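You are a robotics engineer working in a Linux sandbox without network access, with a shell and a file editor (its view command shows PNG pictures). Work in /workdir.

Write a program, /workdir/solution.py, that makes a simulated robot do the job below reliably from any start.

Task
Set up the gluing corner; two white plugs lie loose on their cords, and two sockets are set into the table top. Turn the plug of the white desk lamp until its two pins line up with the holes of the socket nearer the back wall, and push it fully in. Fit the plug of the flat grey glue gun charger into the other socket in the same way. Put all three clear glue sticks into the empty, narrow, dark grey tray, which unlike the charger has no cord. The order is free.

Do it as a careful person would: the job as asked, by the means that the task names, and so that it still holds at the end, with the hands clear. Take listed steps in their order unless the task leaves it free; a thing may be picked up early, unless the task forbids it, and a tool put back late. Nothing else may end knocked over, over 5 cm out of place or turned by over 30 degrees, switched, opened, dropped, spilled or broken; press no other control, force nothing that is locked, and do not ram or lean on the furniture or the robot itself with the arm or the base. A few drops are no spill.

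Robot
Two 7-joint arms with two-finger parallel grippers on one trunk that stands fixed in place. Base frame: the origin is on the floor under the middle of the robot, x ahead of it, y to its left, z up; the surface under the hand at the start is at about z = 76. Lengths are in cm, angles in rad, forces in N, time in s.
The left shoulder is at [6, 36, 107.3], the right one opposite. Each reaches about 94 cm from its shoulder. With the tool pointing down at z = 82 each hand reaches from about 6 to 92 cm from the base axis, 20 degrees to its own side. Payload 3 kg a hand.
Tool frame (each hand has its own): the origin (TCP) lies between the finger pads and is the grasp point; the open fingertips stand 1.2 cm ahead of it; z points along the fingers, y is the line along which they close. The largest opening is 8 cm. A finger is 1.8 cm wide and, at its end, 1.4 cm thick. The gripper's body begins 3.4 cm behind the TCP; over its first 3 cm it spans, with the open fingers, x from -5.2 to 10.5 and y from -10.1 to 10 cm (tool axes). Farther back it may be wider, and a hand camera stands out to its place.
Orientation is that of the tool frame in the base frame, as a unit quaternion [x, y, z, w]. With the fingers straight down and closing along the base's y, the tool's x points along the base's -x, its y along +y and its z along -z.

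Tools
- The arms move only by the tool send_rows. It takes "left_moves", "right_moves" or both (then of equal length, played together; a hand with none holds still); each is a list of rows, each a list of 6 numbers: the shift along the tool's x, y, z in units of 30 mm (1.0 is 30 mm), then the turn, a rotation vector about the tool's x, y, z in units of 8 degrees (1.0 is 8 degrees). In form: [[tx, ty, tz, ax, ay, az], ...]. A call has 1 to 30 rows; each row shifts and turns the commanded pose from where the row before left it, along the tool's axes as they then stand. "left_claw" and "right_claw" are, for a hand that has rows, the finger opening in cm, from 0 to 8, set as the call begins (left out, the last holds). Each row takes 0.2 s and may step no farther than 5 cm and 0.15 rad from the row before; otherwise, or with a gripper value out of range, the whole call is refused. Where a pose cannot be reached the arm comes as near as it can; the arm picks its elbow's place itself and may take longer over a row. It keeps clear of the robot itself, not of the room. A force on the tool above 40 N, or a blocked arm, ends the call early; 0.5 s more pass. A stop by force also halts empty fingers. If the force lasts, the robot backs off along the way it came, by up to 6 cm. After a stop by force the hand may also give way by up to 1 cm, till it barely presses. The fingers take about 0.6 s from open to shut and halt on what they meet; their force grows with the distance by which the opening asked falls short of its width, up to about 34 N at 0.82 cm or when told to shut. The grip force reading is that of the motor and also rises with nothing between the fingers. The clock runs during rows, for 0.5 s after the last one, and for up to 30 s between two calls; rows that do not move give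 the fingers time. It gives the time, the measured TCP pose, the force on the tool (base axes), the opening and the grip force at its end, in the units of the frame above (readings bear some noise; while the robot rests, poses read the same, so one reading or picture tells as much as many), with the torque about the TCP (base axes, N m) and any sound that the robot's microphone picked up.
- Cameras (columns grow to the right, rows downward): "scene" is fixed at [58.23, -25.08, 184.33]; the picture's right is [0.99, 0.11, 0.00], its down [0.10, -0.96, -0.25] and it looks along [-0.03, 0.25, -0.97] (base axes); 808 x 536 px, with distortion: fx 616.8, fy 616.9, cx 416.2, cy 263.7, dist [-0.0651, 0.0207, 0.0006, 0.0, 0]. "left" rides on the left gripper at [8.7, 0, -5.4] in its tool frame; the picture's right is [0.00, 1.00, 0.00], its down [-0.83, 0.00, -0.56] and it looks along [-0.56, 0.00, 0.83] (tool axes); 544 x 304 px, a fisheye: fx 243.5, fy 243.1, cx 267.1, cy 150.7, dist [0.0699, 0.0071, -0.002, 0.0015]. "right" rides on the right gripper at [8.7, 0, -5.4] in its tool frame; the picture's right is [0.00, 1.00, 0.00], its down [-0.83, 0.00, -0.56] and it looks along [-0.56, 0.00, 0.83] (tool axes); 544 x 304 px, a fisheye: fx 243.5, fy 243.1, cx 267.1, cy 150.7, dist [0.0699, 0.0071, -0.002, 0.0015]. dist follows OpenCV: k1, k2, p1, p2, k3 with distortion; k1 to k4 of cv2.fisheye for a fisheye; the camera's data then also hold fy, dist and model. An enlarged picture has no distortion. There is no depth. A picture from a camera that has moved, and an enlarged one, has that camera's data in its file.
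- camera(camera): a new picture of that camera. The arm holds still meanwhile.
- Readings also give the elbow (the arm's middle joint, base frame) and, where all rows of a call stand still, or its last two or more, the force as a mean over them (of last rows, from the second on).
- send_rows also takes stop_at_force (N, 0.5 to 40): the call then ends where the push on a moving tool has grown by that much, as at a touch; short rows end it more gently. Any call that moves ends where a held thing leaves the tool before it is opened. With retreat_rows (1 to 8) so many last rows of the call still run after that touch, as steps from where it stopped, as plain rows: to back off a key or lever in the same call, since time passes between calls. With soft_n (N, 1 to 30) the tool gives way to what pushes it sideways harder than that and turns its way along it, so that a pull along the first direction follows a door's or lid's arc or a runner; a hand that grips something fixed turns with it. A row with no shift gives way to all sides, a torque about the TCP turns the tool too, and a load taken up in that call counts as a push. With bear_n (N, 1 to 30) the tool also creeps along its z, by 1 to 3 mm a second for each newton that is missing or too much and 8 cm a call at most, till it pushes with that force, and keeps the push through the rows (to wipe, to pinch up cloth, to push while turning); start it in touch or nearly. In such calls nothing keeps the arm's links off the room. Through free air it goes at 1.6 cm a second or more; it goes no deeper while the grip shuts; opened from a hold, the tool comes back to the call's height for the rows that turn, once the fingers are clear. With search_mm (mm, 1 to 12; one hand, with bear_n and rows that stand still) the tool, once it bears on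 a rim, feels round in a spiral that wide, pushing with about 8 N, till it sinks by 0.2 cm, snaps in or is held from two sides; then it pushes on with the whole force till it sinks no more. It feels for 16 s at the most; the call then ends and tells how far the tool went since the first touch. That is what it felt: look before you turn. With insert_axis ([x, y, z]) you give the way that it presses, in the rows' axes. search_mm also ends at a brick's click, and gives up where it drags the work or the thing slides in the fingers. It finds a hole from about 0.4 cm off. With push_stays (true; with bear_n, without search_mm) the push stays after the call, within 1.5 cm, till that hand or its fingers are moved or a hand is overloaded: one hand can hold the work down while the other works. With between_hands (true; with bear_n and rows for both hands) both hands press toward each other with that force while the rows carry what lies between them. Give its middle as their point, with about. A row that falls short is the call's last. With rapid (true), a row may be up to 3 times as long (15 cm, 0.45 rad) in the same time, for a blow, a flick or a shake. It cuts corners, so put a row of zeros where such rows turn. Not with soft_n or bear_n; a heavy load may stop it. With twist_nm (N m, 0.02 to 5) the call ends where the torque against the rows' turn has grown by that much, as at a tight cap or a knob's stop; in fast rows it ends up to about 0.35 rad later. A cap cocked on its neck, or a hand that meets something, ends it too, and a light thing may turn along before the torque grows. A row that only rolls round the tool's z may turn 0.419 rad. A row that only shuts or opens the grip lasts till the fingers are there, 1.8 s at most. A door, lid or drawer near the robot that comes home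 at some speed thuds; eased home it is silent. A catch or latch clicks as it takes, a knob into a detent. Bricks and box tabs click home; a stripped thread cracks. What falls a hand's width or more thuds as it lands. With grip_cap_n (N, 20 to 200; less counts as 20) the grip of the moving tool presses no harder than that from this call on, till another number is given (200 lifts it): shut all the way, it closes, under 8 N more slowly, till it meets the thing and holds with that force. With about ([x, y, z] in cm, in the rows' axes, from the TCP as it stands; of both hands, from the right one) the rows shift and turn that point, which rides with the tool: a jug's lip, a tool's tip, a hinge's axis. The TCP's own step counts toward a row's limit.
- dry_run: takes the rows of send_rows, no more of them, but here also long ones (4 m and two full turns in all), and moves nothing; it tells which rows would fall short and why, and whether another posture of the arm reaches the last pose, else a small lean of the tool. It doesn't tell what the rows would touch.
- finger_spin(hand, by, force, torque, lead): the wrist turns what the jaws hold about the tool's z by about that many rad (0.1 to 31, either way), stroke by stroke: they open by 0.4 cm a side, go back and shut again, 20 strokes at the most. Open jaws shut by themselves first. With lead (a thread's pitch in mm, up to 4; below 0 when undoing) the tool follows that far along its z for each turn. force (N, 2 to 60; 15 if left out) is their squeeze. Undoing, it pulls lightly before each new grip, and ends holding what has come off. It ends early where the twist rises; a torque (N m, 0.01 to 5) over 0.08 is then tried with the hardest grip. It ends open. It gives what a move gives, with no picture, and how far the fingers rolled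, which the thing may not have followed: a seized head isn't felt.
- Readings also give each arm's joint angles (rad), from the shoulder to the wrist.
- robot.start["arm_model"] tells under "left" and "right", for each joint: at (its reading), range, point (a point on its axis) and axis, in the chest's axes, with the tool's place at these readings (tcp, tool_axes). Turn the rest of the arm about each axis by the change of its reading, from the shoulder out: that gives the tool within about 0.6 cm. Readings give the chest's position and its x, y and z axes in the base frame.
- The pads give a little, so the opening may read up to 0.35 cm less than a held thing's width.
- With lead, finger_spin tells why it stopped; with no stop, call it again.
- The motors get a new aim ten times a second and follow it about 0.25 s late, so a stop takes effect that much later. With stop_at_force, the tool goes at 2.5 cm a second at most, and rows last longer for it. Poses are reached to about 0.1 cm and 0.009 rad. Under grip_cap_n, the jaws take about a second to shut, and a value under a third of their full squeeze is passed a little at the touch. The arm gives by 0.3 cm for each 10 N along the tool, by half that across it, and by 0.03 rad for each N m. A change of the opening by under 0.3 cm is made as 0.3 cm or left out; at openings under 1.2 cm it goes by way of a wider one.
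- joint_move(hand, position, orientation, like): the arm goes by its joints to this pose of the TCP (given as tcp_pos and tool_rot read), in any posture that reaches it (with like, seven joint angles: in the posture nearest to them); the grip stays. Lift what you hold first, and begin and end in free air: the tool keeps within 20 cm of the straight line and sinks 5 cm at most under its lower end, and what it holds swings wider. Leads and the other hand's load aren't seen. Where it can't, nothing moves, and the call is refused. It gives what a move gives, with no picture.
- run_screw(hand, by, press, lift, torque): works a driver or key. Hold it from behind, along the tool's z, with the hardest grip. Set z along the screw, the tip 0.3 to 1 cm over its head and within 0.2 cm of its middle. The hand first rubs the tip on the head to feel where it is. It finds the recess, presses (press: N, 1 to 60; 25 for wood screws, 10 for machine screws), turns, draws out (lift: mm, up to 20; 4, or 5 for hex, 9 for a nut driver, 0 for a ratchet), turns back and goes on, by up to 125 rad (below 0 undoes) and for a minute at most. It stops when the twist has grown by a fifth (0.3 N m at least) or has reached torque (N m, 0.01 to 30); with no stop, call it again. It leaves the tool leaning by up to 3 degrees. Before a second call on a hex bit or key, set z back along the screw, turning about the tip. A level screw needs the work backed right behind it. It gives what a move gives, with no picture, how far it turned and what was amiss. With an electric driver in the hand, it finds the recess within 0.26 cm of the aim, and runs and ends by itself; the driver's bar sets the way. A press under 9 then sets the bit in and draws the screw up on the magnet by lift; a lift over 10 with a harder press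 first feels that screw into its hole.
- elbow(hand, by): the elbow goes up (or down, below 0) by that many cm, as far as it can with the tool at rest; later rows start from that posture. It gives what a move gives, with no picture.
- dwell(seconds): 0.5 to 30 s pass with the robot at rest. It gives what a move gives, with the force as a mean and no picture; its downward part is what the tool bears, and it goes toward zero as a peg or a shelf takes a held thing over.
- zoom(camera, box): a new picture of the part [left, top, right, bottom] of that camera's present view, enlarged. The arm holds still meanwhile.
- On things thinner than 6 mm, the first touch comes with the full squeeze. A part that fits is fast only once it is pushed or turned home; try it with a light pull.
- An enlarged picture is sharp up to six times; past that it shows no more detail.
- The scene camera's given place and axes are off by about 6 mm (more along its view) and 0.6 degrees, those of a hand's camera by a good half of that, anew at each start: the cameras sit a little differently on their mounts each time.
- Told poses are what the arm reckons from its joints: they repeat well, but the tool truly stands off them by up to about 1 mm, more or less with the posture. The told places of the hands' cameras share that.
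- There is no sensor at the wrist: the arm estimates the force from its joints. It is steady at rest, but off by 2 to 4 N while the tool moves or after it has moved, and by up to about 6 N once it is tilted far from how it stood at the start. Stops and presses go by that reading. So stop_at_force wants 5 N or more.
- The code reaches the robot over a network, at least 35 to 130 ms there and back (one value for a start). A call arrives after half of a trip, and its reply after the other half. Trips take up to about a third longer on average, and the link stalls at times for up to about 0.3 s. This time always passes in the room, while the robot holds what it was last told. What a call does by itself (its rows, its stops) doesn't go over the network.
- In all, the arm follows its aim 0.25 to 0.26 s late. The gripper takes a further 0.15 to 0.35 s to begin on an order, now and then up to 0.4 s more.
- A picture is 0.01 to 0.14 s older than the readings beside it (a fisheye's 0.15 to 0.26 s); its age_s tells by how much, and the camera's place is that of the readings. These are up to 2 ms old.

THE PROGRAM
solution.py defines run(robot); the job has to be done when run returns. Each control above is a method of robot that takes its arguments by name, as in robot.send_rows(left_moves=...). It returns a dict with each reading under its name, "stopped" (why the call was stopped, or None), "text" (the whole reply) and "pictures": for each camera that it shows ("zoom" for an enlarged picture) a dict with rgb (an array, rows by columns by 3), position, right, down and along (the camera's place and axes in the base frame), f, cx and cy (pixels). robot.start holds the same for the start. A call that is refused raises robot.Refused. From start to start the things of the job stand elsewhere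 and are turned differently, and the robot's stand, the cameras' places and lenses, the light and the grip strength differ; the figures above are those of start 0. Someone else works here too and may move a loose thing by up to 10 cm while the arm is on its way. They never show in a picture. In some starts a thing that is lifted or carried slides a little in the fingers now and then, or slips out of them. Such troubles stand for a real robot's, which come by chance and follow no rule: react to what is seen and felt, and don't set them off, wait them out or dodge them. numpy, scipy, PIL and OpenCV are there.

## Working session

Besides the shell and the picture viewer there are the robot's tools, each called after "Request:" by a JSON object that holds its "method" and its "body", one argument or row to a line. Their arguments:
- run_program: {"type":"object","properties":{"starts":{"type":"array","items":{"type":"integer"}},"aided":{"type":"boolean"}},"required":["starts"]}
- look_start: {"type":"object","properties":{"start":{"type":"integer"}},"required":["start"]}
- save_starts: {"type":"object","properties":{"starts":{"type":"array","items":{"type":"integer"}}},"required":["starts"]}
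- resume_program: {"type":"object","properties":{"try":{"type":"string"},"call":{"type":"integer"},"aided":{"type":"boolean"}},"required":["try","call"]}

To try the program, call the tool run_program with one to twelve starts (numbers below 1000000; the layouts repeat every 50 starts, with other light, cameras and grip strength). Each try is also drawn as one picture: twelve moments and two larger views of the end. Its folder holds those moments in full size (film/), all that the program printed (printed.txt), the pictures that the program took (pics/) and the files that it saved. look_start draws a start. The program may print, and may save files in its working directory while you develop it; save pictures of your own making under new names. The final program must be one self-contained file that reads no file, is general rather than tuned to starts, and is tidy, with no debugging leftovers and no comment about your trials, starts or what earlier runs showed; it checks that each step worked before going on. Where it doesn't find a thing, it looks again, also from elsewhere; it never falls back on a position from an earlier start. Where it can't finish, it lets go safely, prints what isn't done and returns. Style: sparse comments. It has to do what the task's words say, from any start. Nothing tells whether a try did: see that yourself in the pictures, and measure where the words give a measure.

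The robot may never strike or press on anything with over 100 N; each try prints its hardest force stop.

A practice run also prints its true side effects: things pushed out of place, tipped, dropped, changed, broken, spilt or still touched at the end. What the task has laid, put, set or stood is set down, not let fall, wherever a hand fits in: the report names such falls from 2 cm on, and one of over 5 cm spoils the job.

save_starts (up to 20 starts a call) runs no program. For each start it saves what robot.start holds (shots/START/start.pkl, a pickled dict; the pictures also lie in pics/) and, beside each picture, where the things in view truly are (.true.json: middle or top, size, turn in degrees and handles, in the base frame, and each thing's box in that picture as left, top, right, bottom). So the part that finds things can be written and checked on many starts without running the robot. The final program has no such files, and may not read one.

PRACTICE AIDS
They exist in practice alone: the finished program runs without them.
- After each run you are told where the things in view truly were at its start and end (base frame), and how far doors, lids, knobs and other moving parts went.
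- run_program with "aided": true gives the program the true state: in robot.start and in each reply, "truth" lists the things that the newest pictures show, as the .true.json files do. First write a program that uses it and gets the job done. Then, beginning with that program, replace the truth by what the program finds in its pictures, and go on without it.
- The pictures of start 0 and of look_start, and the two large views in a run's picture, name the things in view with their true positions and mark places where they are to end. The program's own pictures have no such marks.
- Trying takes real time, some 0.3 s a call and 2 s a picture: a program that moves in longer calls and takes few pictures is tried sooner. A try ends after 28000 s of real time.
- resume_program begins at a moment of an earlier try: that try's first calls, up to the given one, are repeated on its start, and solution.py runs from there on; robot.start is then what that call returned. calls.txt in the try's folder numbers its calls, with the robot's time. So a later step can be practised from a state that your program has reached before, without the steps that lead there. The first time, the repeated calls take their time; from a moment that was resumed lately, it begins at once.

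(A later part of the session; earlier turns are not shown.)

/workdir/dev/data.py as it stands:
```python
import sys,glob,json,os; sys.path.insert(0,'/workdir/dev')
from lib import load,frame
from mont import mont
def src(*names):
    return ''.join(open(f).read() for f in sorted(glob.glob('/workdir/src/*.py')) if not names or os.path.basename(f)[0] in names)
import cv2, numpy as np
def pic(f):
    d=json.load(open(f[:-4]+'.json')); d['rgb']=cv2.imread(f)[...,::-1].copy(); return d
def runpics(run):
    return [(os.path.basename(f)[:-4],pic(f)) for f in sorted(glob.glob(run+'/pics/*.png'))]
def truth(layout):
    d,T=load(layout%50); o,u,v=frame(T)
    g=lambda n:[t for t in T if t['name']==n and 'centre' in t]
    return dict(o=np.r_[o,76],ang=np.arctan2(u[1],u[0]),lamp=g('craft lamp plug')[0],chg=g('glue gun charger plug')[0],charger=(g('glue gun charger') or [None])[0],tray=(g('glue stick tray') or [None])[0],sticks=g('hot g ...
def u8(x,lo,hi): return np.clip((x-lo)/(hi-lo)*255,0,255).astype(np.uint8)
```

```bash
cd /workdir && cat src/e_find.py; cat dev/dbg.py dev/lg.sh dev/replay.py
```

```text
# ---------------------------------------------------------------- finding things

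SOCKET_SPACING = 19.5
PLATE_HALF = np.array([4.2, 4.2])
PLATE_Z = TABLE_Z + 0.9
HOLES = np.array([[0, -0.95, 0], [0, 0.95, 0]])
TRAY_HALF = np.array([6.5, 3.0, 0.9])
CHARGER_HALF = np.array([5.9, 3.3, 1.05])
STICK_HALF, STICK_RADIUS = 5.0, 0.35
# Edges of a finger's black pad, y counted from its gripping face.
PAD_EDGES = np.array([[[0.88, 0.1, 0.93], [0.88, 0.93, 0.93]], [[0.88, 0.93, 0.73], [0.88, 0.93, -0.58]],
                      [[-0.88, 0.1, -0.58], [-0.88, 0.8, -0.58]], [[0.88, 0.8, -0.58], [-0.88, 0.8, -0.58]]])


class Pose:
    def __init__(self, centre, frame, score=0.0):
        self.centre, self.frame, self.score = np.array(centre, float), frame, score

    def world(self, local):
        return self.centre + np.asarray(local, float) @ self.frame.T

    def carrying(self, other):
        return Pose(self.world(other.centre), self.frame @ other.frame, other.score)

    def inverse(self):
        return Pose(self.local(np.zeros(3)), self.frame.T, self.score)

    def raised(self, height):
        return Pose(self.centre + height * UP, self.frame, self.score)

    def local(self, points):
        return (np.asarray(points, float) - self.centre) @ self.frame

    @property
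    def tilt(self):
        return np.arccos(np.clip(self.frame[2, 2], -1, 1))


def rectangle(half, spacing, trim=0.0):
    """Points round a level rectangle, with their outward normals."""
    points, normals = [], []
    for axis, sign in itertools.product((0, 1), (-1, 1)):
        length = half[1 - axis] - trim
        for t in np.linspace(-length, length, int(2 * length / spacing) + 2):
            normals.append(sign * np.eye(3)[axis])
            points.append(normals[-1] * half[axis] + t * np.eye(3)[1 - axis])
    return np.array(points), np.array(normals)


def outline_maps(top, outline, angles, blur, floor, image=None):
    """For each angle, how clearly a light (above 0) or dark shape lies round each pixel."""
    gy, gx = np.gradient(top.blurred(blur, image))
    level = np.hypot(gx, gy) + floor * top.step / blur
    points, normals = outline
    reach = int(norm(points).max() / top.step) + 2
    maps = []
    for angle in angles:
        turn = yawed(angle - top.angle)
        at = np.rint(points @ turn.T / top.step).astype(int) + reach
        total = 0
        for slope, share in zip((gx, gy), (normals @ turn.T).T):
            kernel = np.zeros((2 * reach + 1,) * 2, np.float32)
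            np.add.at(kernel, (at[:, 1], at[:, 0]), -share / len(points))
            total = total + cv2.filter2D(slope / level, -1, kernel, borderType=cv2.BORDER_CONSTANT)
        maps.append(total)
    return np.array(maps)


def filled_maps(top, half, angles, image):
    """For each angle, the mean of an image over an oblong round each pixel."""
    reach = int(norm(half[:2]) / top.step) + 1
    y, x = np.mgrid[-reach:reach + 1, -reach:reach + 1] * top.step
    kernels = [(np.abs(np.dstack([x, y]) @ yawed(angle - top.angle)[:2, :2]) < half[:2]).all(2) for angle in angles]
    return np.array([cv2.filter2D(image.astype(np.float32), -1, kernel / kernel.sum()) for kernel in kernels])


def peaks(top, maps, angles, apart, count):
    """The best places of a stack of score maps, as level poses."""
    best, found = maps.max(0) * top.seen, []
    for _ in range(count):
        row, column = np.unravel_index(best.argmax(), best.shape)
        if best[row, column] <= 0:
            break
        angle = angles[maps[:, row, column].argmax()]
        found.append(Pose(top.world([column, row]), yawed(angle), best[row, column]))
        cv2.circle(best, (int(column), int(row)), int(apart / top.step), 0, -1)
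    return found


def table_candidates(views):
    """Likely places of the pair of sockets, as poses at the far one with x toward the wall."""
    top = TopView(views, [0, 0, PLATE_Z], 0.0, (25, 115), (-105, 75), 0.3)
    angles = np.radians(np.arange(-80, 81, 2.5))
    maps = np.maximum(outline_maps(top, rectangle(PLATE_HALF, top.step, 0.4), angles, 0.3, 0.01), 0)
    maps += np.clip(top.blurred(2.0) - top.blurred(0.7), 0, 0.05) * 3 * (maps > 0.15)
    for k, angle in enumerate(angles):
        shift = heading(angle)[1::-1] * SOCKET_SPACING / top.step
        near = ndimage.shift(maps[k], np.rint(shift), order=0)
        maps[k] = np.sqrt(maps[k] * near)
    return peaks(top, maps, angles, 5.0, 4)


def fit_socket(view, guess, reach):
    """Refines a socket's place by its plate, its ring and its holes."""
    edge_map = EdgeMap(view, guess.centre, 6.5 + reach)
    points, normals = rectangle(PLATE_HALF - 0.05, 0.8, 0.8)
    points[:, 2] = -0.1
    round_ = heading(np.linspace(0, 2 * np.pi, 16, endpoint=False))
    points = np.concatenate([points, 2.5 * round_, *(hole + 0.28 * round_ for hole in HOLES)])
    tangents = np.cross(UP, np.concatenate([normals, round_, round_, round_]))
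    dark = cv2.GaussianBlur(edge_map.grey, (0, 0), 0.7 / edge_map.step)
    dark -= cv2.GaussianBlur(edge_map.grey, (0, 0), 0.15 / edge_map.step)

    def score(x, slack):
        turn, centre = inv(guess.frame @ yawed(x[:, 2])), guess.centre + x[:, None] * [1, 1, 0]
        holes = sample(dark, edge_map.project(centre + HOLES @ turn))
        outline = edge_map.support(centre + points @ turn, tangents @ turn, slack)
        return outline.mean(1) + 0.3 * np.tanh(holes).mean(1)

    line = np.arange(-reach, reach + 0.01, 0.2)
    x = np.array(list(itertools.product(line, line, (-0.04, 0, 0.04))))
    x = x[np.argsort(-score(x, 0.2))[:3]]
    x, _ = climb(lambda x: score(x, 0.1), x, [0.08, 0.08, 0.02])
    x, value = climb(lambda x: score(x, 0), x[:1], [0.03, 0.03, 0.01])
    return Pose(guess.centre + x[0] * [1, 1, 0], guess.frame @ yawed(x[0, 2]), value[0])


def table_view(views, table, z, step, along=(-74, 9), across=(-14, 64)):
    return TopView(views, [*table.centre[:2], z], bearing(table.frame[:, 0]), along, across, step)


def box_candidates(top, free):
    """Dark, bluish oblongs like the tray and the charger, each with how dark it is inside."""
    angles = np.radians(np.arange(0, 180, 3.0))
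    half = (TRAY_HALF + CHARGER_HALF) / 2
    grey, blue = (image - np.median(image[free & top.seen]) for image in (top.grey, top.blurred(0.2, top.blue)))
    tinted = np.clip(blue / 0.05, 0, 1) * np.clip((0.4 - blue) / 0.1, 0, 1)
    maps = -outline_maps(top, rectangle(half, top.step, 0.4), angles, 0.4, 0.06, grey - 3 * np.clip(blue, -0.05, 0.15))
    maps *= filled_maps(top, half - 0.8, angles, tinted) * free
    inside, outside = (rectangle(half + grow, 0.5)[0] for grow in (-1.8, 2.5))
    found = [box for box in peaks(top, maps, angles, 3.0, 5) if box.score > 0.3]
    for box in found:
        box.dark = (np.percentile(sample(grey, top.pixels(box.world(outside))), 65)
                    - np.median(sample(grey, top.pixels(box.world(inside)))))
    return found


def spot(view, points, size):
    """How much darker than its surroundings the darkest of these places is."""
    blur = size / view.pixel(points.reshape(-1, 3)[0])
    px = view.project(points)
    return (sample(view.log_grey(3 * blur), px) - sample(view.log_grey(blur), px)).max(-1)


def fit_charger(view, guess):
    """The charger's pose, x toward its cord: the end without the dot. Its two brass contacts score."""
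    charger = fit_rims(view, guess, CHARGER_RIMS, 1.0, 0.3)
    top = TopView([view], charger.centre, bearing(charger.frame[:, 0]), (-4, 4), (-2, 2), 0.05)
    brass = top.blurred(0.4, top.blue) - top.blurred(0.08, top.blue)
    contacts = np.minimum(brass[20:60, 36:76], 0.06) + np.minimum(brass[20:60, 84:124], 0.06)
    evidence = max(contacts.max() - 3 * np.percentile(np.abs(brass), 85), 0) / 0.12
    near = np.array(list(itertools.product(np.arange(5.1, 5.9, 0.1), np.arange(-0.4, 0.5, 0.1), [0.1])))
    front, back = (spot(view, charger.world(near * [side, 1, 1]), 0.1) for side in (1, -1))
    return Pose(charger.centre, charger.frame @ yawed(np.pi * (front > back)),
                guess.score + charger.score + 0.6 * evidence)


def find_lamp(top):
    """The lamp's round foot, x toward its key."""
    round_ = heading(np.linspace(0, 2 * np.pi, 200, endpoint=False))
    maps = outline_maps(top, (7.6 * round_, round_), [0], 0.35, 0.015)
    for lamp in peaks(top, maps, [0.0], 4.0, 1):
        dark = top.blurred(1.5) - top.blurred(0.5)
        key = np.max([sample(dark, top.pixels(lamp.world(r * round_))) for r in (4.5, 5, 5.5)], 0).argmax()
        if lamp.score > 0.45:
            return Pose(lamp.centre - 2 * UP, yawed(bearing(round_[key])), lamp.score)
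    return None


def fit_rims(view, guess, rims, reach, sink=0.0):
    """Refines a level pose by rectangles on the thing, given as (half sizes, height)."""
    edge_map = EdgeMap(view, guess.centre, 8.0 + reach)
    parts = [rectangle(half, 0.7, 0.6) for half, _ in rims]
    points = np.concatenate([part[0] + z * UP for part, (_, z) in zip(parts, rims)])
    tangents = np.cross(UP, np.concatenate([part[1] for part in parts]))

    def score(x, slack):
        turn = inv(guess.frame @ yawed(x[:, 3]))
        at = guess.centre + x[:, None, :3] + points @ turn
        return edge_map.support(at, tangents @ turn, slack).mean(1) - 0.02 * x[:, 2] ** 2

    line = np.arange(-reach, reach + 0.01, 0.25)
    x = np.array(list(itertools.product(line, line, [0], (-0.06, -0.03, 0, 0.03, 0.06))))
    x = x[np.argsort(-score(x, 0.25))[:6]]
    x, _ = climb(lambda x: score(x, 0.12), x, [0.12, 0.12, sink, 0.015])
    x, value = climb(lambda x: score(x, 0), x[:3], [0.05, 0.05, sink, 0.008])
    return Pose(guess.centre + x[0, :3], guess.frame @ yawed(x[0, 3]), value[0])


TRAY_RIMS = [((6.5, 3.0), 0.9), ((6.3, 2.8), 0.9), ((6.5, 3.0), -0.9)]
CHARGER_RIMS = [((5.9, 3.3), -1.0), ((5.9, 3.3), 0.1), ((4.9, 2.85), 1.05), ((4.55, 2.5), 1.05)]


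# The ways a plug can lie, as its pitch and its roll about the cord.
PLUG_LIES = [(-0.45, 0), (0, 0), (0.45, 0), (0, 1.1), (0, -1.1), (0, 1.57), (0, -1.57), (0, np.pi)]


def plug_candidates(top, free, count):
    angles = np.radians(np.arange(0, 180, 10.0))
    maps = outline_maps(top, rectangle(PLUG_HALF, top.step, 0.4), angles, 0.2, 0.004)
    rough = np.abs(top.blurred(0.1) - top.blurred(0.3))
    maps -= np.minimum(8 * top.blurred(0.6, rough), 0.2)
    grey, blue = (top.blurred(0.6, image) - np.median(image[free]) for image in (top.grey, top.blue))
    return peaks(top, maps * (free & (grey > -0.3) & (np.abs(blue) < 0.055)), angles, 3.0, count)


def fit_plug(view, guess, reach, floor):
    """Finds the pose of a loose plug near a point, upright or fallen; floor gives the height under a place."""
    edge_map = EdgeMap(view, guess, 4.8 + reach)

    def pose(x):
        frames = yawed(x[:, 2]) @ rot(x[:, 3:4] * [1, 0, 0]) @ rot(x[:, 4:5] * [0, 1, 0])
        points, height = guess + x[:, :2] @ edge_map.axes[:2], rest_height(frames) + x[:, 5]
        return view.at_height(points, floor(view.at_height(points, TABLE_Z + 0.4 + height)) + height), frames

    def score(shape, slack):
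        return lambda x: (shape.match(edge_map, *pose(x), slack) - 0.06 * x[:, 3] ** 2
                          - np.minimum(0.15 * x[:, 4] ** 2, 0.04) - 0.015 * np.log1p((x[:, 5] / 0.25) ** 2))

    line = np.arange(-reach, reach + 0.01, 0.4)
    yaws = np.arange(24) * np.pi / 12
    starts = []
    for lie, quarter in itertools.product(PLUG_LIES, np.split(yaws, 4)):
        x = np.array([(a, b, yaw, *lie, 0) for a in line for b in line for yaw in quarter])
        starts.append(x[score(ROUGH_PLUG, 0.4)(x).argmax()])
    x, _ = climb(score(ROUGH_PLUG, 0.25), starts, [0.2, 0.2, 0.1, 0.2, 0.12, 0.1], 5, 30)
    x, _ = climb(score(ROUGH_PLUG, 0.15), x[:14], [0.1, 0.1, 0.06, 0.1, 0.08, 0.15], 5)
    x, _ = climb(score(FINE_PLUG, 0.08), x[:7], [0.06, 0.06, 0.04, 0.08, 0.08, 0.3], 8)
    x, values = climb(score(FINE_PLUG, 0), x[:3], [0.02, 0.02, 0.015, 0.03, 0.03, 0.15], 8)
    centres, frames = pose(x)
    return Pose(centres[0], frames[0], values[0])


def plug_match(view, plug):
    """How well a picture shows a plug at about this pose."""
    edge_map = EdgeMap(view, plug.centre, 5.0)
    score = lambda x: FINE_PLUG.match(edge_map, plug.centre + x * [1, 1, 0], np.tile(plug.frame, (len(x), 1, 1)),
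                                      0.06, PLATE_Z)
    return climb(score, np.zeros(3), 0.2)[1][0]


def fit_held_plug(view, tool, guess, floor=-np.inf):
    """A plug's pose in the tool frame; the pads leave it free only in their own plane."""
    edge_map = EdgeMap(view, tool.world(guess.centre), 4.6)
    flush = rot(np.cross(guess.frame[:, 0], [0, np.sign(guess.frame[1, 0]), 0])) @ guess.frame

    def pose(x):
        return guess.centre * [1, 0, 1] + x[:, :3], rot(x[:, 3:]) @ flush

    def score(shape, slack):
        def value(x):
            centres, frames = pose(x)
            doubt = norm(x / [1.5, 0.2, 1.5, 0.06, 0.7, 0.06]) ** 2
            return shape.match(edge_map, tool.world(centres), tool.frame @ frames, slack, floor) - 0.03 * doubt
        return value

    line = np.arange(-1.2, 1.21, 0.15)
    pitches = np.radians(np.arange(-40, 41, 5))
    x = np.array(list(itertools.product(line, [0], line, [0], pitches, [0])))
    values = score(ROUGH_PLUG, 0.15)(x).reshape(-1, len(pitches))
    x = x.reshape(-1, len(pitches), 6)[values.argmax(0), np.arange(len(pitches))]
    x, _ = climb(score(FINE_PLUG, 0.08), x, [0.08, 0.04, 0.08, 0.01, 0.04, 0.01], 6)
    x, values = climb(score(FINE_PLUG, 0), x[:6], [0.03, 0.02, 0.03, 0.005, 0.02, 0.005], 12, 60, 0.8)
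    centres, frames = pose(x)
    return Pose(centres[0], frames[0], values[0])


def faint_marks(top, free):
    """Fine detail of the plain surface, and a mask of where the surface is plain."""
    scaled = np.clip((top.grey - np.median(top.grey[free])) * 100 + 170, 0, 255).astype(np.uint8)
    coarse = cv2.medianBlur(scaled, 2 * int(1.0 / top.step) + 1)
    jump = cv2.morphologyEx(coarse, cv2.MORPH_GRADIENT, np.ones((2 * int(0.2 / top.step) + 1,) * 2))
    tint = top.blurred(0.15, top.blue)
    plain = free & top.seen & (jump < 11) & (np.abs(scaled - coarse.astype(int)) < 28)
    plain &= ndimage.binary_erosion(np.abs(tint - np.percentile(tint[free], 65)) < 0.08, border_value=1,
                                    iterations=int(0.2 / top.step) + 1)
    parts, _ = ndimage.label(plain)
    plain &= (np.bincount(parts.ravel()) * top.step ** 2 > 15)[parts]
    weight = plain.astype(np.float32)
    fine, wide = (top.blurred(cm, top.grey * weight) / (top.blurred(cm, weight) + 1e-6) for cm in (0.08, 0.35))
    return (fine - wide) * weight, weight


def stick_candidates(top, free, angles, count):
    """Faint straight marks that are as long as a glue stick and end there."""
    fine, weight = faint_marks(top, free)
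    if not weight.any():
        return []
    noise = np.median(np.abs(fine[weight > 0]))
    height, width = fine.shape
    size = int(np.hypot(height, width))
    cells = lambda cm: int(round(cm / top.step))
    across = lambda image: cv2.blur(image, (1, cells(0.55) * 2 + 1))
    maps = []
    for angle in angles:
        warp = cv2.getRotationMatrix2D((width / 2, height / 2), np.degrees(angle - top.angle), 1)
        warp[:, 2] += (size - np.array([width, height])) / 2
        piece, valid = (cv2.blur(cv2.warpAffine(image, warp, (size, size)), (cells(1.0) * 2 + 1, 1))
                        for image in (fine, weight))
        inner, known = ([np.roll(image, cells(at), 1) for at in (-4, -2, 0, 2, 4)] for image in (piece, valid))
        mean, share = sum(inner) / np.maximum(sum(known), 3), across(sum(known) / 5)
        power = across(mean * mean)
        misfit = across(sum((part - mean * w) ** 2 for part, w in zip(inner, known))) / 5
        beyond = sum(np.abs(across(np.roll(piece, cells(at), 1) * mean)) for at in (-6.4, 6.4))
        beside = np.minimum(np.roll(power, cells(1.3), 0), np.roll(power, -cells(1.3), 0))
        value = (power - misfit - beyond) / (power + 2 * beside + noise ** 2 + (power / 0.04) ** 2 + 1e-9)
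        value *= power / (cv2.dilate(power, np.ones((cells(2), 1))) + 1e-12) * np.minimum(share + 0.1, 1)
        maps.append(cv2.warpAffine(value, warp, (width, height), flags=cv2.WARP_INVERSE_MAP | 1) * free)
    found = []
    for stick in peaks(top, np.array(maps), angles, 1.2, 4 * count):
        if all(segment_gap(stick, other) > 1.0 for other in found):
            found.append(stick)
    return found[:count]


def segment_gap(a, b):
    """Mean distance of one stick's middle part from another stick's line."""
    local = b.local(a.world(np.outer((-2, 0, 2), [1, 0, 0])))
    return box_distance(local[:, :2], np.array([STICK_HALF, 0])).mean()


def fit_stick(view, guess):
    """Refines a stick's place; the score tells how crisp and how well bounded its mark is."""
    step = 0.05
    top = TopView([view], guess.centre, bearing(guess.frame[:, 0]), (-9, 9.01), (-3, 3.01), step)
    fine, weight = faint_marks(top, top.seen)
    along, across = np.arange(-180, 181) * step, np.arange(-40, 41) * step

    def strip(image, slope):
        px = np.stack(np.broadcast_arrays(along + 9, across[:, None] + 3 + slope * along), -1)
        return sample(image, px / step)

    def profile(patch, valid, span):
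        return (patch * valid)[:, span].sum(1) / (valid[:, span].sum(1) + 10)

    middle, core = np.abs(along) < 4, np.abs(across) < 1.0
    slope = max(np.linspace(-0.08, 0.08, 33),
                key=lambda s: norm(np.diff(profile(strip(fine, s), strip(weight, s), middle))[core[1:]]))
    patch, valid = strip(fine, slope), strip(weight, slope)
    shape = profile(patch, valid, middle)
    crisp = shape - ndimage.gaussian_filter1d(shape, 0.1 / step)
    energy = ndimage.uniform_filter1d(crisp ** 2, int(0.9 / step))
    offset = across[(ndimage.gaussian_filter1d(energy, 4) * core).argmax()]
    near = np.abs(across - offset) < 0.6
    presence = shape[near] @ patch[near] / (shape[near] @ shape[near] + 1e-12)
    evidence = np.clip(presence - 0.5, -0.6, 0.6) * valid[near].mean(0) ** 2
    fit = ndimage.uniform_filter1d(evidence, int(2 * STICK_HALF / step) + 1, mode="constant")
    shift = along[(fit - 0.001 * along ** 2 - (np.abs(along) > 2)).argmax()]
    inside = np.abs(along - shift) < STICK_HALF
    ends = np.abs(np.abs(along - shift) - STICK_HALF - 1.5) < 1.2
    known = valid[near].mean(0) ** 2
    bounded = (evidence[inside].sum() / (known[inside].sum() + 1)
               - (evidence + 0.5 * known)[ends].sum() / (known[ends].sum() + 1))
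    floor = np.median(np.abs(crisp[np.abs(across - offset) > 0.9])) + 1e-4
    yellow = strip(np.log((top.rgb[..., 1] + 6) / (top.rgb[..., 2] + 6)), slope)
    sides = [(np.abs(across - offset - s) < 0.3)[:, None] & inside & (valid > 0.9) for s in (-1, 1)]
    border = abs(np.median(yellow[sides[0]]) - np.median(yellow[sides[1]])) if min(map(np.sum, sides)) > 500 else 0
    score = min(crisp[near].std() / floor / 7, shape[near].std() / 0.01, bounded / 0.35, 0.02 / (border + 1e-6), 1)
    return Pose(guess.world([shift, offset + slope * shift, 0]), guess.frame @ yawed(slope), score)




import re as _re, time as _time
_S = {"clock": 0, "n": 0, "truth": None, "pic": 0}


def _fmt(x):
    if isinstance(x, np.ndarray): return "[" + " ".join(_fmt(v) for v in x) + "]"
    if isinstance(x, (float, np.floating)): return f"{x:.2f}"
    if isinstance(x, (list, tuple)): return "(" + " ".join(_fmt(v) for v in x) + ")"
    return str(x)


def note(*a):
    with open("log.txt", "a") as f:
        f.write(f"[{_S['n']} {_S['clock']:.0f}s] " + " ".join(_fmt(x) for x in a) + "\n")


def note_call(name, arguments, reply):
    _S["n"] += 1
    _S["clock"] = reply.get("clock", _S["clock"])
    if reply.get("truth"): _S["truth"] = reply["truth"]
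    if reply.get("stopped"): note("   stopped:", reply["stopped"][:110])
    for line in reply["text"].split("\n"):
        if name not in ("zoom", "camera") and not line.startswith(("left_", "right_", "chest", "clock", "right joints", "left joints", "stopped in", "stops so far")):
            note("   text:", line[:200])


def check(name, centre, frame=None):
    things = [t for t in _S["truth"] or [] if t["name"].endswith(name) and "centre" in t and t.get("size")]
    if not things: return
    t = min(things, key=lambda t: norm(np.array(t["centre"]) - centre))
    extra = [] if frame is None else ["yaw err", wrap(np.degrees(bearing(frame[:, 0])) - t["yaw"], 360 if "plug" in name else 180), "tilt", np.degrees(np.arccos(min(frame[2, 2], 1))), "true", t["tilt"]]
    note("      TRUTH", t["name"], "err", centre - t["centre"], "z", t["centre"][2], *extra)


def _plain(x):
    if isinstance(x, View):
        return ("view", {**{k: v for k, v in vars(x).items() if k not in ("rgb", "cache")}, "key": int(x.rgb[::7, ::11].astype(int).sum())})
    if isinstance(x, Pose): return ("pose", (x.centre, x.frame, x.score))
    if isinstance(x, Scene): return ("scene", {k: _plain(v) for k, v in vars(x).items()})
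    if isinstance(x, dict): return ("dict", {k: _plain(v) for k, v in x.items()})
    if isinstance(x, (list, tuple)): return ("list", [_plain(v) for v in x])
    return ("raw", x)


def dump(kind, **things):
    import pickle
    with open("dump.pkl", "ab") as f:
        pickle.dump((kind, _S["n"], _S["truth"], _plain(things)), f)
#!/bin/bash
# lg.sh RUN [from-pattern]: the plug part of a log
f=$(ls -d /workdir/runs/$1*| head -1)/log.txt
sed -n "/STEP ${2:-\(lamp\|charger\)}/,\$p" $f | grep -v "\] push \|\] boxes\|\] sticks\|\] windings\|TRUTH socket" | sed 's/      TRUTH craft/ T/; s/      TRUTH glue gun/ T/; s/stopped: stopped in//; s/(right hand): the force on the tool//' | cut -c1-${3:-150}
import sys,time,pickle,types; sys.path.insert(0,'/workdir/dev')
from data import *
exec(src())
def note(*a): pass
check=dump=note_call=note
np.set_printoptions(precision=2,suppress=True,linewidth=170)
def records(pattern,kinds):
    for run in sorted(glob.glob(f'/workdir/runs/{pattern}')):
        if not os.path.exists(run+'/dump.pkl'): continue
        if not os.path.exists(run+'/keys.json'):
            json.dump({int(cv2.imread(f)[::7,::11].astype(int).sum()):f for f in glob.glob(run+'/pics/*.png')},open(run+'/keys.json','w'))
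        keys=json.load(open(run+'/keys.json'))
        def make(x):
            t,v=x
            if t=='view':
                o=View.__new__(View); vars(o).update(v); o.cache={}; o.file=keys[str(v['key'])]; o.rgb=cv2.imread(o.file)[...,::-1].copy(); return o
            if t=='pose': return Pose(*v)
            if t=='scene':
                o=Scene(make(v['table'])); vars(o).update({k:make(w) for k,w in v.items()}); return o
            if t=='dict': return {k:make(w) for k,w in v.items()}
            if t=='list': return [make(w) for w in v]
            return v
        with open(run+'/dump.pkl','rb') as f:
            while True:
                try: kind,n,tr,things=pickle.load(f)
                except EOFError: break
                if kind in kinds:
                    r=types.SimpleNamespace(**make(things)); r.kind,r.n,r.truth,r.run=kind,n,tr or [],os.path.basename(run); r.start=int(run.split('start')[-1]); yield r
def nearest(r,name,p):
    T=[t for t in r.truth if t['name'].endswith(name) and 'centre' in t and t.get('size')]
    return min(T,key=lambda t:norm(np.array(t['centre'])-p)) if T else None
def draw_plug(view,pose,img=None,colour=(0,0,255)):
    img=view.rgb[...,::-1].copy() if img is None else img
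    pts,w=FINE_PLUG.outline(pose.local(view.position)[None])[:2]
    for p in view.project(pose.world(pts[0][w[0]>0])): cv2.circle(img,(int(round(p[0])),int(round(p[1]))),1,colour,-1)
    return img
def sheet(imgs,cols,size=(400,400),out='/workdir/dev/a.png'):
    imgs=[cv2.resize(i,size,interpolation=cv2.INTER_AREA) for i in imgs]; imgs+=[imgs[0]*0]*(-len(imgs)%cols)
    cv2.imwrite(out,np.vstack([np.hstack(imgs[i:i+cols]) for i in range(0,len(imgs),cols)]))
def label(img,text,s=0.8): cv2.putText(img,str(text),(5,int(28*s)),0,s,(0,255,255),2); return img
```

```bash
cd /workdir && ls runs | tail -8; bash dev/lg.sh '015_*start5' 'lamp' 140 | head -90
```

```text
014_start14
014_start8
015_start0
015_start13
015_start24
015_start29
015_start5
015_start8
[59 85s] STEP lamp
[59 85s] plan right 20.61 grasp [0.00 0.00 0.40] 0.00 skew 0.00 goal [-10.68 1.89 1.94] turn 0.00
[59 85s] travel right [85.73 -12.28 86.21] 0.52
[61 102s] plug seen [-0.61 0.16 -0.03] 0.54 25.69
[61 102s]  T lamp plug err [-0.23 0.22 -0.02] z 78.00 yaw err -0.41 tilt 25.69 true 25
[61 102s] plan right 19.80 grasp [0.00 0.00 0.40] 0.00 skew 0.00 goal [-11.28 2.08 1.91] turn 0.00
[64 109s] carry cost 19.69 0.06 turn 0.00
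[74 120s] plugs (((-26.00 20.00) 1.01 -12.50 0.90 21.50 18.00) ((-10.00 2.00) 0.99 -6.60 -9.70 20.50 19.50) ((-17.00 15.00) 0.62 -14.40 -13.
[74 120s]  T lamp plug err [0.24 0.03 0.02] z 78.10 yaw err -3.24 tilt 17.43 true 28
[74 120s]  T charger plug err [0.45 -0.00 0.11] z 78.10 yaw err 0.08 tilt 7.57 true 8
[74 120s] STEP lamp
[74 120s] plan right 12.59 grasp [-0.00 -1.10 0.42] 10.00 skew 0.00 goal [-6.18 0.00 2.04] turn 25.27
[74 120s] travel right [83.08 -13.39 86.09] 0.52
[76 137s] plug seen [-0.65 0.06 -0.14] 0.49 29.74
[76 137s]  T lamp plug err [-0.23 0.15 -0.04] z 78.10 yaw err -0.73 tilt 29.74 true 28
[76 137s] plan right 10.97 grasp [-0.00 -1.10 0.42] 0.00 skew 0.00 goal [-6.18 0.00 2.04] turn 22.76
[80 143s] held [1.28 0.04 0.48] was [1.15 0.04 0.33] [0.48 1.37 0.16] 0.58
[80 143s]  T lamp plug err [-0.17 -0.00 -0.02] z 78.00 yaw err 0.35 tilt 29.26 true 26
[82 145s] held [1.30 0.02 0.45] was [1.28 0.04 0.48] [0.44 -0.62 0.19] 0.58
[82 145s]  T lamp plug err [-0.15 0.04 -0.05] z 80.50 yaw err 0.26 tilt 28.63 true 26
[82 145s] carry cost 6.97 0.12 turn 24.27
[82 145s] winding -98.73 pivot drag 0
[84 147s] held [1.28 0.04 0.52] was [1.30 0.02 0.45] [0.05 0.27 0.24] 0.61
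[84 147s]  T lamp plug err [-0.17 -0.02 -0.09] z 80.30 yaw err -0.19 tilt 30.28 true 27
[88 155s] pivoted [-12.08 0.62 2.57] [-0.38 -0.01 -0.16] lean [28.56 51.00]
[91 156s] held [0.19 0.03 1.33] was [0.40 0.04 1.32] [1.44 -5.77 -0.19] 0.42
[91 156s]  T lamp plug err [-0.07 0.02 -0.14] z 81.30 yaw err 1.19 tilt 5.07 true 7
[91 156s] carry cost 3.17 66.77 turn -0.78
[91 156s] SETBACK the thing cannot be carried there in this grasp
[100 168s] plugs (((-26.00 20.00) 1.03 -12.50 1.30 21.50 18.50) ((-6.00 1.00) 0.93 -10.10 -13.00 21.00 22.00) ((-17.00 14.00) 0.64 -12.50 -1
[100 168s]  T lamp plug err [0.34 -0.06 -0.11] z 78.10 yaw err -4.91 tilt 25.82 true 32
[100 168s]  T charger plug err [0.40 0.05 0.07] z 78.10 yaw err 0.43 tilt 7.46 true 9
[100 168s] STEP charger
[100 168s] plan right 0.89 grasp [0.00 0.00 0.70] 0.00 skew 0.00 goal [-19.50 -0.00 1.22] turn -78.39
[100 168s] travel right [67.77 2.94 86.79] 0.51
[102 182s] plug seen [-0.34 0.25 0.03] 0.53 13.21
[102 182s]  T charger plug err [0.00 0.20 0.12] z 78.10 yaw err -0.14 tilt 13.21 true 9
[102 182s] plan right 0.45 grasp [0.00 0.00 0.70] 0.00 skew 0.00 goal [-19.50 -0.00 1.22] turn -77.82
[106 188s] held [0.06 0.03 0.90] was [0.09 -0.07 0.72] [0.37 -2.18 0.10] 0.45
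[106 188s]  T charger plug err [0.00 0.24 -0.07] z 78.10 yaw err -0.16 tilt 10.99 true 9
[108 189s] held [0.02 0.04 0.93] was [0.06 0.03 0.90] [-0.95 -0.00 -0.68] 0.46
[108 189s]  T charger plug err [-0.03 0.24 -0.14] z 80.60 yaw err 0.29 tilt 11.01 true 9
[108 189s] carry cost 0.19 0.17 turn -78.40
[108 189s] winding 68.63 seat drag 0
[110 194s] socket seen [-0.19 -0.10 0.00] -0.20 0.75
[111 194s] held [0.05 -0.03 0.91] was [0.02 0.04 0.93] [1.52 0.47 1.05] 0.41
[111 194s]  T charger plug err [0.18 -0.05 -0.04] z 82.20 yaw err -0.80 tilt 1.52 true 2
[113 196s] held [0.05 0.04 0.88] was [0.05 -0.03 0.91] [-0.25 -2.10 -0.74] 0.39
[113 196s]  T charger plug err [0.27 0.04 -0.03] z 80.70 yaw err -0.55 tilt 1.82 true 2
[116 200s] touch 0.67 [-0.31 -0.77 7.75]
[121 207s]    text: heard: snap
[125 212s] held [0.13 -0.03 0.92] was [0.05 0.04 0.88] [0.29 0.15 0.43] 0.45
[125 212s]  T charger plug err [0.13 -0.03 -0.07] z 77.20 yaw err -0.40 tilt 0.32 true 1
[125 212s] end 1.92 [0.96 0.80 1.85] True
[133 219s] plugs (((-20.00 -0.00) 1.00 -12.50 93.10 21.50 17.00) ((-7.00 1.00) 0.94 -2.90 -7.20 21.50 19.00) ((-3.00 -1.00) 0.61 -21.10 -21.
[133 219s]  T lamp plug err [0.07 0.05 0.04] z 78.10 yaw err -6.38 tilt 17.33 true 33
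[133 219s]  T charger plug err [0.07 0.01 0.00] z 77.20 yaw err 0.04 tilt 0.00 true 1
[133 219s] STEP lamp
[133 219s] plan right 27.14 grasp [0.00 0.00 0.40] 0.00 skew 0.00 goal [-11.33 -2.66 2.12] turn -60.00
[133 219s] travel right [87.48 -14.74 86.40] 0.58
[135 234s] plug seen [-0.51 -0.03 -0.41] 0.53 33.93
[135 234s]  T lamp plug err [-0.21 0.13 -0.25] z 78.10 yaw err -0.05 tilt 33.93 true 33
[135 234s] plan right 33.94 grasp [0.54 0.84 0.40] 0.00 skew 0.00 goal [-7.54 -1.64 1.71] turn 0.00
[138 241s] carry cost 32.77 0.03 turn 0.00
[148 253s] plugs (((-20.00 -0.00) 1.00 -12.50 94.40 21.50 18.00) ((-8.00 1.00) 0.97 -1.80 -6.60 21.00 18.50) ((-3.00 15.00) 0.56 -14.80 -15.
[148 253s]  T lamp plug err [0.28 -0.06 -0.12] z 78.10 yaw err -5.61 tilt 28.55 true 35
[148 253s]  T charger plug err [0.07 0.01 0.00] z 77.20 yaw err 0.04 tilt 0.00 true 1
[148 253s] STEP lamp
[148 253s] plan right 21.07 grasp [0.00 0.00 0.40] 0.00 skew 0.00 goal [-7.91 -2.17 1.89] turn 0.00
[148 253s] travel right [86.56 -15.30 86.14] 0.56
[150 269s] plug seen [-0.57 0.00 -0.02] 0.54 38.02
[150 269s]  T lamp plug err [-0.18 0.10 -0.06] z 78.10 yaw err -0.24 tilt 38.02 true 35
[150 269s] plan right 16.23 grasp [-0.00 -0.60 0.55] -10.00 skew 0.00 goal [-6.18 0.00 2.04] turn 11.27
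[150 269s] travel right [85.37 -15.24 85.88] 0.09
[152 272s] plug seen [-0.08 -0.08 0.12] 0.40 35.22
[152 272s]  T lamp plug err [-0.28 -0.05 0.03] z 78.10 yaw err -1.05 tilt 35.22 true 35
[152 272s] plan right 17.85 grasp [-0.00 -0.60 0.55] -10.00 skew 0.00 goal [-6.18 0.00 2.04] turn 12.09
[156 277s] held [0.61 -0.00 0.93] was [0.55 0.16 0.75] [1.84 -8.09 0.85] 0.27
[156 277s]  T lamp plug err [-0.25 -0.14 -0.06] z 78.00 yaw err -4.14 tilt 26.23 true 34
[158 279s] held [0.40 0.03 0.99] was [0.61 -0.00 0.93] [-1.71 3.07 -0.98] 0.25
[158 279s]  T lamp plug err [-0.40 -0.13 -0.21] z 80.00 yaw err -3.90 tilt 28.63 true 34
[158 279s] SETBACK the thing cannot be carried there in this grasp
[158 279s] carry cost 0.00 0.06 turn -0.43
[168 291s] plugs (((-8.00 1.00) 1.00 -0.50 -7.00 21.00 19.00) ((-20.00 -0.00) 1.00 -12.50 94.40 19.50 18.00) ((-2.00 15.00) 0.56 -15.60 -19.
[168 291s]  T lamp plug err [0.37 -0.04 -0.09] z 78.10 yaw err -4.65 tilt 29.12 true 36
[168 291s]  T charger plug err [0.07 0.01 0.00] z 77.20 yaw err 0.04 tilt 0.00 true 1
[168 291s] STEP lamp
[168 291s] plan right 31.83 grasp [0.54 0.84 0.40] 20.00 skew 0.00 goal [-7.83 -2.15 1.91] turn -30.00
[168 291s] travel right [87.21 -15.99 86.56] 0.66
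[170 306s] plug seen [-0.45 0.00 -0.02] 0.39 21.15
```

```bash
cd /workdir && bash dev/lg.sh '015_*start29' 'lamp' 130 | grep -v "calibrate\|travel" | head -130
```

```text
[69 97s] STEP lamp
[69 97s] plan right 18.84 grasp [-0.00 -1.50 0.32] 18.00 skew -11.00 goal [-5.46 -0.00 2.34] turn 284.17
[71 113s] plug seen [-0.18 -0.10 0.16] 0.56 7.79
[71 113s]  T lamp plug err [-0.31 -0.06 0.06] z 78.10 yaw err -0.18 tilt 7.79 true 1
[71 113s] plan right 16.02 grasp [-0.00 -1.10 0.42] 45.00 skew -11.00 goal [0.00 0.00 1.22] turn 284.63
[75 121s] held [0.62 -0.03 1.47] was [0.42 -0.08 1.14] [0.35 -1.42 -0.37] 0.47
[75 121s]  T lamp plug err [0.01 -0.06 -0.12] z 78.20 yaw err -0.68 tilt 1.69 true 0
[77 122s] held [0.53 -0.06 1.50] was [0.62 -0.03 1.47] [0.77 -10.94 -0.43] 0.51
[77 122s]  T lamp plug err [-0.09 -0.21 -0.17] z 80.60 yaw err 0.16 tilt 9.29 true 0
[77 122s] carry cost 6.15 82.47 turn 294.44
[77 122s] SETBACK the thing cannot be carried there in this grasp
[90 131s] plugs (((-17.00 6.00) 1.06 -12.50 -0.10 12.50 16.50) ((-7.00 12.00) 0.99 -1.30 -24.60 17.00 7.00) ((-22.00 2.00) 0.64 -2
[90 131s]  T lamp plug err [0.09 -0.10 0.12] z 78.10 yaw err -1.12 tilt 3.29 true 1
[90 131s]  T charger plug err [-0.13 -0.07 0.04] z 78.10 yaw err -0.46 tilt 3.26 true 0
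[90 131s] STEP charger
[90 131s] plan right 0.60 grasp [0.00 0.00 0.70] -10.00 skew 0.00 goal [-19.50 0.00 1.22] turn -11.09
[92 146s] plug seen [0.22 0.07 0.07] 0.49 5.73
[92 146s]  T charger plug err [0.05 0.00 0.11] z 78.10 yaw err -179.19 tilt 5.73 true 0
[92 146s] plan right 1.24 grasp [0.00 0.00 0.70] -10.00 skew 0.00 goal [-19.50 0.00 1.22] turn 167.63
[96 152s] held [0.08 0.02 0.76] was [0.14 0.01 0.66] [-0.12 -4.13 0.71] 0.35
[96 152s]  T charger plug err [0.18 0.05 -0.09] z 78.20 yaw err -179.87 tilt 1.61 true 1
[98 154s] held [0.16 0.03 0.76] was [0.08 0.02 0.76] [1.55 -0.75 -1.28] 0.35
[98 154s]  T charger plug err [0.10 -0.02 -0.06] z 80.70 yaw err -178.83 tilt 1.69 true 1
[98 154s] carry cost 0.85 0.27 turn 167.23
[98 154s] winding -42.58 seat drag 0
[101 163s] socket seen [-0.08 0.04 0.00] 0.48 0.45
[102 163s] held [-0.01 0.06 0.79] was [0.16 0.03 0.76] [-0.92 2.31 0.49] 0.41
[102 163s]  T charger plug err [-0.26 -0.07 -0.05] z 82.20 yaw err -179.80 tilt 2.31 true 1
[104 165s] held [0.09 0.02 0.78] was [-0.01 0.06 0.79] [0.71 -2.18 0.12] 0.40
[104 165s]  T charger plug err [-0.20 -0.07 -0.05] z 80.60 yaw err -179.74 tilt 2.02 true 3
[107 169s] touch 0.69 [-4.06 -3.17 6.22]
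[118 182s] held [-0.01 0.04 0.66] was [0.09 0.02 0.78] [-1.25 1.20 -0.13] 0.40
[118 182s]  T charger plug err [-0.24 -0.11 -0.02] z 77.80 yaw err 179.68 tilt 2.00 true 1
[118 182s] end 1.27 [3.01 0.97 3.03] False
[120 186s] press lean 0.00
[122 188s]  T charger plug err [-0.11 -0.09 1.55] z 77.80
[126 192s]     row 6  changed by as much as was asked; the commanded pose now l
[126 192s] press touch [0.05 -0.08 0.60] [0.39 -0.86 -1.08]
[136 206s] pressed [-0.05 -0.14 0.56] False
[138 207s]  T charger plug err [-0.11 -0.09 1.65] z 77.70
[138 207s] SETBACK the plug does not go fully in
[148 214s] plugs (((-7.00 12.00) 0.98 -1.70 -12.50 16.50 7.00) ((-20.00 -0.00) 0.90 -13.70 -4.80 6.50 18.00) ((1.00 29.00) 0.57 -2
[148 214s]  T lamp plug err [0.08 -0.07 0.13] z 78.10 yaw err -0.74 tilt 3.86 true 1
[148 214s]  T charger plug err [-0.50 -0.04 1.35] z 77.70 yaw err -0.78 tilt 18.42 true 2
[148 214s] STEP lamp
[148 214s] plan right 19.61 grasp [-0.00 -1.50 0.32] 39.00 skew 0.00 goal [0.00 0.00 1.22] turn 293.19
[150 230s] plug seen [-0.05 0.09 -0.11] 0.61 4.83
[150 230s]  T lamp plug err [-0.05 0.07 0.03] z 78.10 yaw err -0.43 tilt 4.83 true 1
[150 230s] plan right 18.64 grasp [-0.00 -1.50 0.32] 39.00 skew 0.00 goal [0.00 0.00 1.22] turn 292.88
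[154 236s] held [0.94 -0.00 1.17] was [0.96 0.01 1.12] [-0.29 -3.26 -0.22] 0.53
[154 236s]  T lamp plug err [-0.03 -0.08 -0.13] z 78.20 yaw err -0.45 tilt 0.88 true 1
[156 238s] held [0.98 0.00 1.19] was [0.94 -0.00 1.17] [-0.37 -1.65 0.89] 0.52
[156 238s]  T lamp plug err [-0.04 -0.05 -0.09] z 80.70 yaw err -1.19 tilt 0.84 true 1
[156 238s] carry cost 5.95 65.06 turn 293.61
[156 238s] SETBACK the thing cannot be carried there in this grasp
[156 238s] carry cost 0.93 0.05 turn 0.76
[170 248s] plugs (((-7.00 12.00) 1.01 -2.30 -12.50 19.00 7.00) ((-20.00 -0.00) 0.90 -13.80 -5.20 6.50 18.00) ((1.00 29.00) 0.56 -2
[170 248s]  T lamp plug err [0.07 -0.05 0.10] z 78.10 yaw err -0.15 tilt 3.72 true 0
[170 248s]  T charger plug err [-0.06 -0.17 1.37] z 77.70 yaw err -0.35 tilt 7.79 true 2
[170 248s] STEP charger
[170 248s] plan right 1.88 grasp [0.00 0.00 0.70] 0.00 skew 0.00 goal [-19.50 0.00 1.22] turn -180.20
[172 266s] plug seen [0.47 0.29 -0.36] 0.37 14.14
[172 266s]  T charger plug err [0.07 0.14 1.02] z 77.70 yaw err -2.75 tilt 14.14 true 2
[172 266s] plan right 1.38 grasp [0.00 0.00 0.70] 10.00 skew 0.00 goal [-19.50 0.00 1.22] turn -177.80
[176 272s] held [-0.61 0.06 1.73] was [-0.12 -0.09 0.67] [-1.88 16.49 -2.52] 0.40
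[176 272s]  T charger plug err [-0.23 -0.05 -0.03] z 77.70 yaw err 0.70 tilt 3.06 true 2
[178 274s] held [-0.76 0.03 2.54] was [-0.61 0.06 1.73] [0.64 -3.34 0.68] 0.41
[178 274s]  T charger plug err [-0.60 -0.03 -0.27] z 79.70 yaw err 0.70 tilt 1.39 true 2
[178 274s] carry cost 0.98 0.63 turn -179.21
[178 274s] winding 17.01 seat drag 0
[181 284s] socket seen [-0.00 -0.01 0.00] 0.15 0.52
[182 284s] held [-0.50 0.01 2.32] was [-0.76 0.03 2.54] [1.00 5.01 1.61] 0.39
[182 284s]  T charger plug err [0.14 -0.01 -0.13] z 82.70 yaw err -1.15 tilt 5.05 true 2
[184 286s] held [-0.44 0.04 2.08] was [-0.50 0.01 2.32] [0.01 1.84 -0.54] 0.40
[184 286s]  T charger plug err [0.06 -0.07 0.08] z 80.70 yaw err -1.07 tilt 1.86 true 3
[187 290s] touch 0.65 [-1.74 0.59 5.91]
[192 296s]    text: heard: snap
[195 299s] held [-0.55 0.02 2.34] was [-0.44 0.04 2.08] [0.23 4.51 0.91] 0.47
[195 299s]  T charger plug err [0.33 -0.04 -0.11] z 77.20 yaw err -1.51 tilt 4.18 true 1
[195 299s] end 1.97 [2.81 0.32 4.27] True
[207 306s] plugs (((-20.00 -0.00) 1.00 -27.50 95.90 12.50 16.50) ((-7.00 12.00) 1.00 -1.70 -31.20 19.00 7.00) ((1.00 29.00) 0.55 -
[207 306s]  T lamp plug err [0.07 -0.05 0.12] z 78.10 yaw err -0.33 tilt 3.83 true 0
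[207 306s]  T charger plug err [-0.03 -0.03 0.00] z 77.20 yaw err -0.55 tilt 0.00 true 1
[207 306s] STEP lamp
[207 306s] plan right 15.09 grasp [-0.00 -1.50 0.32] 45.00 skew 0.00 goal [0.00 0.00 1.22] turn 292.78
[209 322s] plug seen [-0.06 0.11 -0.10] 0.60 7.45
[209 322s]  T lamp plug err [-0.04 0.15 0.02] z 78.10 yaw err 0.05 tilt 7.45 true 0
[209 322s] plan right 14.43 grasp [-0.00 -1.50 0.32] 45.00 skew 0.00 goal [0.00 0.00 1.22] turn 292.40
[213 328s] held [0.69 0.01 1.28] was [0.78 0.03 1.29] [0.01 -1.02 0.19] 0.51
[213 328s]  T lamp plug err [0.05 -0.03 -0.04] z 78.10 yaw err -0.06 tilt 6.11 true 4
[215 330s] held [0.72 -0.02 1.45] was [0.69 0.01 1.28] [0.54 8.28 0.36] 0.51
[215 330s]  T lamp plug err [0.05 0.25 -0.18] z 80.60 yaw err 0.33 tilt 14.30 true 4
[215 330s] carry cost 8.78 1.60 turn 292.48
[215 330s] winding -95.24 pivot drag 0
[219 347s] held [0.70 0.07 1.31] was [0.72 -0.02 1.45] [-0.88 -7.63 -1.01] 0.50
[219 347s]  T lamp plug err [0.03 -0.17 -0.05] z 80.50 yaw err 0.55 tilt 6.67 true 5
[220 349s]     row 2 (right hand): the arm was blocked; the commanded pose is now the measured one
[220 349s]    text: the right forearm leant on something, up to 22 N
[221 350s]    text: the right forearm leant on something, up to 6 N
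[222 350s]     row 2 (right hand): the arm was blocked; the commanded pose is now the measured one
[222 350s]    text: the right forearm leant on something, up to 33 N
[223 352s]    text: the right forearm leant on something, up to 13 N
[223 352s] pivoted [-1.67 -1.15 1.00] [-1.81 0.58 1.02] lean [59.57 51.00]
[224 352s]     row 1 (right hand): the arm was blocked; the commanded pose is now the measured one
[224 352s]    text: the right forearm leant on something, up to 28 N
[225 354s]    text: the right forearm leant on something, up to 16 N
[226 354s] held [0.33 -0.01 1.50] was [0.52 0.08 1.39] [0.20 6.33 1.26] 0.51
[226 354s]  T lamp plug err [-0.06 -0.01 -0.47] z 82.20 yaw err -0.08 tilt 6.21 true 6
[226 354s] carry cost 2.76 1.75 turn 1.19
[226 354s] winding -77.09 seat drag 0
[228 355s] socket seen [-0.05 0.06 0.00] 0.45 0.80
[229 355s] held [0.74 0.03 1.27] was [0.33 -0.01 1.50] [0.27 3.03 -1.38] 0.52
[229 355s]  T lamp plug err [-0.00 -0.12 -0.12] z 82.70 yaw err 0.51 tilt 3.08 true 1
[231 358s] held [0.73 0.05 1.31] was [0.74 0.03 1.27] [-0.08 1.20 0.22] 0.55
[231 358s]  T lamp plug err [0.10 -0.12 -0.07] z 80.70 yaw err 0.53 tilt 1.28 true 4
[236 363s]     row 4  changed by as much as was asked; the commanded pose now l
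[236 363s] touch 0.16 [1.18 0.61 1.67]
[237 367s]     row 2 (right hand): it sank and bears again, or is held from two sides; the commanded pose is now t
[237 367s]    text: the right tool went since the first touch: [-0.17, 0.02, -1.33]
[237 367s] search 1.51 [0.81 1.10 6.79]
[241 373s]    text: heard: snap
[242 374s]     row 5  passed its limit at 43 N (the readings are from after the
[243 376s]     row 4  passed its limit at 42 N (the readings are from after the
[243 376s]    text: right hand out of reach, approached as far as the arm can: row 3 (row 3: the arm is stretched; short by 0.4 cm
[245 379s]     row 5  passed its limit at 41 N (the readings are from after the
[246 381s]     row 5  passed its limit at 48 N (the readings are from after the
[247 382s]     row 4  passed its limit at 46 N (the readings are from after the
[247 382s]    text: right hand out of reach, approached as far as the arm can: row 3 (row 3: the arm is stretched; short by 0.3 cm
[248 382s] held [0.73 0.01 1.22] was [0.73 0.05 1.31] [0.29 -3.18 0.77] 0.56
[248 382s]  T lamp plug err [-0.05 -0.01 -0.08] z 77.30 yaw err -0.52 tilt 2.01 true 1
```

```bash
cd /workdir && ls runs/015_start5 | head -20; sed -n 88,93p runs/015_start5/calls.txt | cut -c1-400; cat dev/data.py dev/t_plan.py; cat dev/build.py
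```

```text
calls.txt
dump.pkl
film
film.png
log.txt
pics
printed.txt
solution.py
88 154.7 s send_rows
89 155.5 s send_rows
90 156.5 s send_rows
91 156.6 s zoom
92 159.0 s send_rows
93 160.2 s send_rows
import sys,glob,json,os; sys.path.insert(0,'/workdir/dev')
from lib import load,frame
from mont import mont
def src(*names):
    return ''.join(open(f).read() for f in sorted(glob.glob('/workdir/src/*.py')) if not names or os.path.basename(f)[0] in names)
import cv2, numpy as np
def pic(f):
    d=json.load(open(f[:-4]+'.json')); d['rgb']=cv2.imread(f)[...,::-1].copy(); return d
def runpics(run):
    return [(os.path.basename(f)[:-4],pic(f)) for f in sorted(glob.glob(run+'/pics/*.png'))]
def truth(layout):
    d,T=load(layout%50); o,u,v=frame(T)
    g=lambda n:[t for t in T if t['name']==n and 'centre' in t]
    return dict(o=np.r_[o,76],ang=np.arctan2(u[1],u[0]),lamp=g('craft lamp plug')[0],chg=g('glue gun charger plug')[0],charger=(g('glue gun charger') or [None])[0],tray=(g('glue stick tray') or [None])[0],sticks=g('hot glue stick'),start=d)
def u8(x,lo,hi): return np.clip((x-lo)/(hi-lo)*255,0,255).astype(np.uint8)
import sys; sys.path.insert(0,'/workdir/dev')
from data import *
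import time
exec(src())
def note(*a): pass
def check(*a): pass
def note_call(*a): pass
class FR:
    def __init__(s,d): s.start=d
def one(i):
    T=truth(i); J=Job(FR(T['start'])); table=Pose(T['o']+[0,0,.9],yawed(T['ang'])); S=J.scene=Scene(table)
    S.plugs={n:Pose(np.r_[T[k]['centre'][:2],79.05],yawed(np.radians(T[k]['yaw']))) for n,k in (('lamp','lamp'),('charger','chg'))}
    S.devices['lamp']=Pose(table.world([-3,25,-.9]),table.frame@yawed(np.pi))
    if T['charger']: S.devices['charger']=Pose(T['charger']['centre'],yawed(np.radians(T['charger']['yaw'])))
    out=[]; t=time.time(); arm=J.rig.arms[0]
    for n in PLUGS:
        S.windings[n]=0; B=S.blocks(n+' plug'); P=S.plugs[n]
        pl=J.plan_plug(B,n,P)
        out.append('NONE' if not pl else '%.1f pitch %d off %.1f turn %d W %d>%d drag %.0f %s'%(pl.cost,np.degrees(np.arcsin(pl.grasp.frame[2,0])),pl.grasp.centre[1],np.degrees(pl.goal.turn),np.degrees(S.winding(n,P)),np.degrees(S.winding(n,P,pl.goal)),S.drag(n,pl.goal),('PIVOT' if pl.goal.seat else '')+(' FETCH %s'%table.local(pl.goal.centre)[:2].round() if pl.handling is PLUG_CORNERS else '')+(' skew %d'%np.degrees(pl.skew) if pl.skew else '')))
    return '%d %s %.0fs'%(i,' | '.join(out),time.time()-t)
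from multiprocessing import Pool
with Pool(2) as p:
    for r in p.imap(one,list(map(int,sys.argv[1:])) or range(50)): print(r)
import sys,glob
s=''.join(open(f).read() for f in sorted(glob.glob('/workdir/src/*.py')))
if 'final' in sys.argv: s=''.join(l for l in s.splitlines(True) if not l.rstrip().endswith('# dbg'))
else: s+=open('/workdir/dev/dbg.py').read()
compile(s,'solution.py','exec')
open('/workdir/solution.py','w').write(s); print(len(s.splitlines()),'lines')
```

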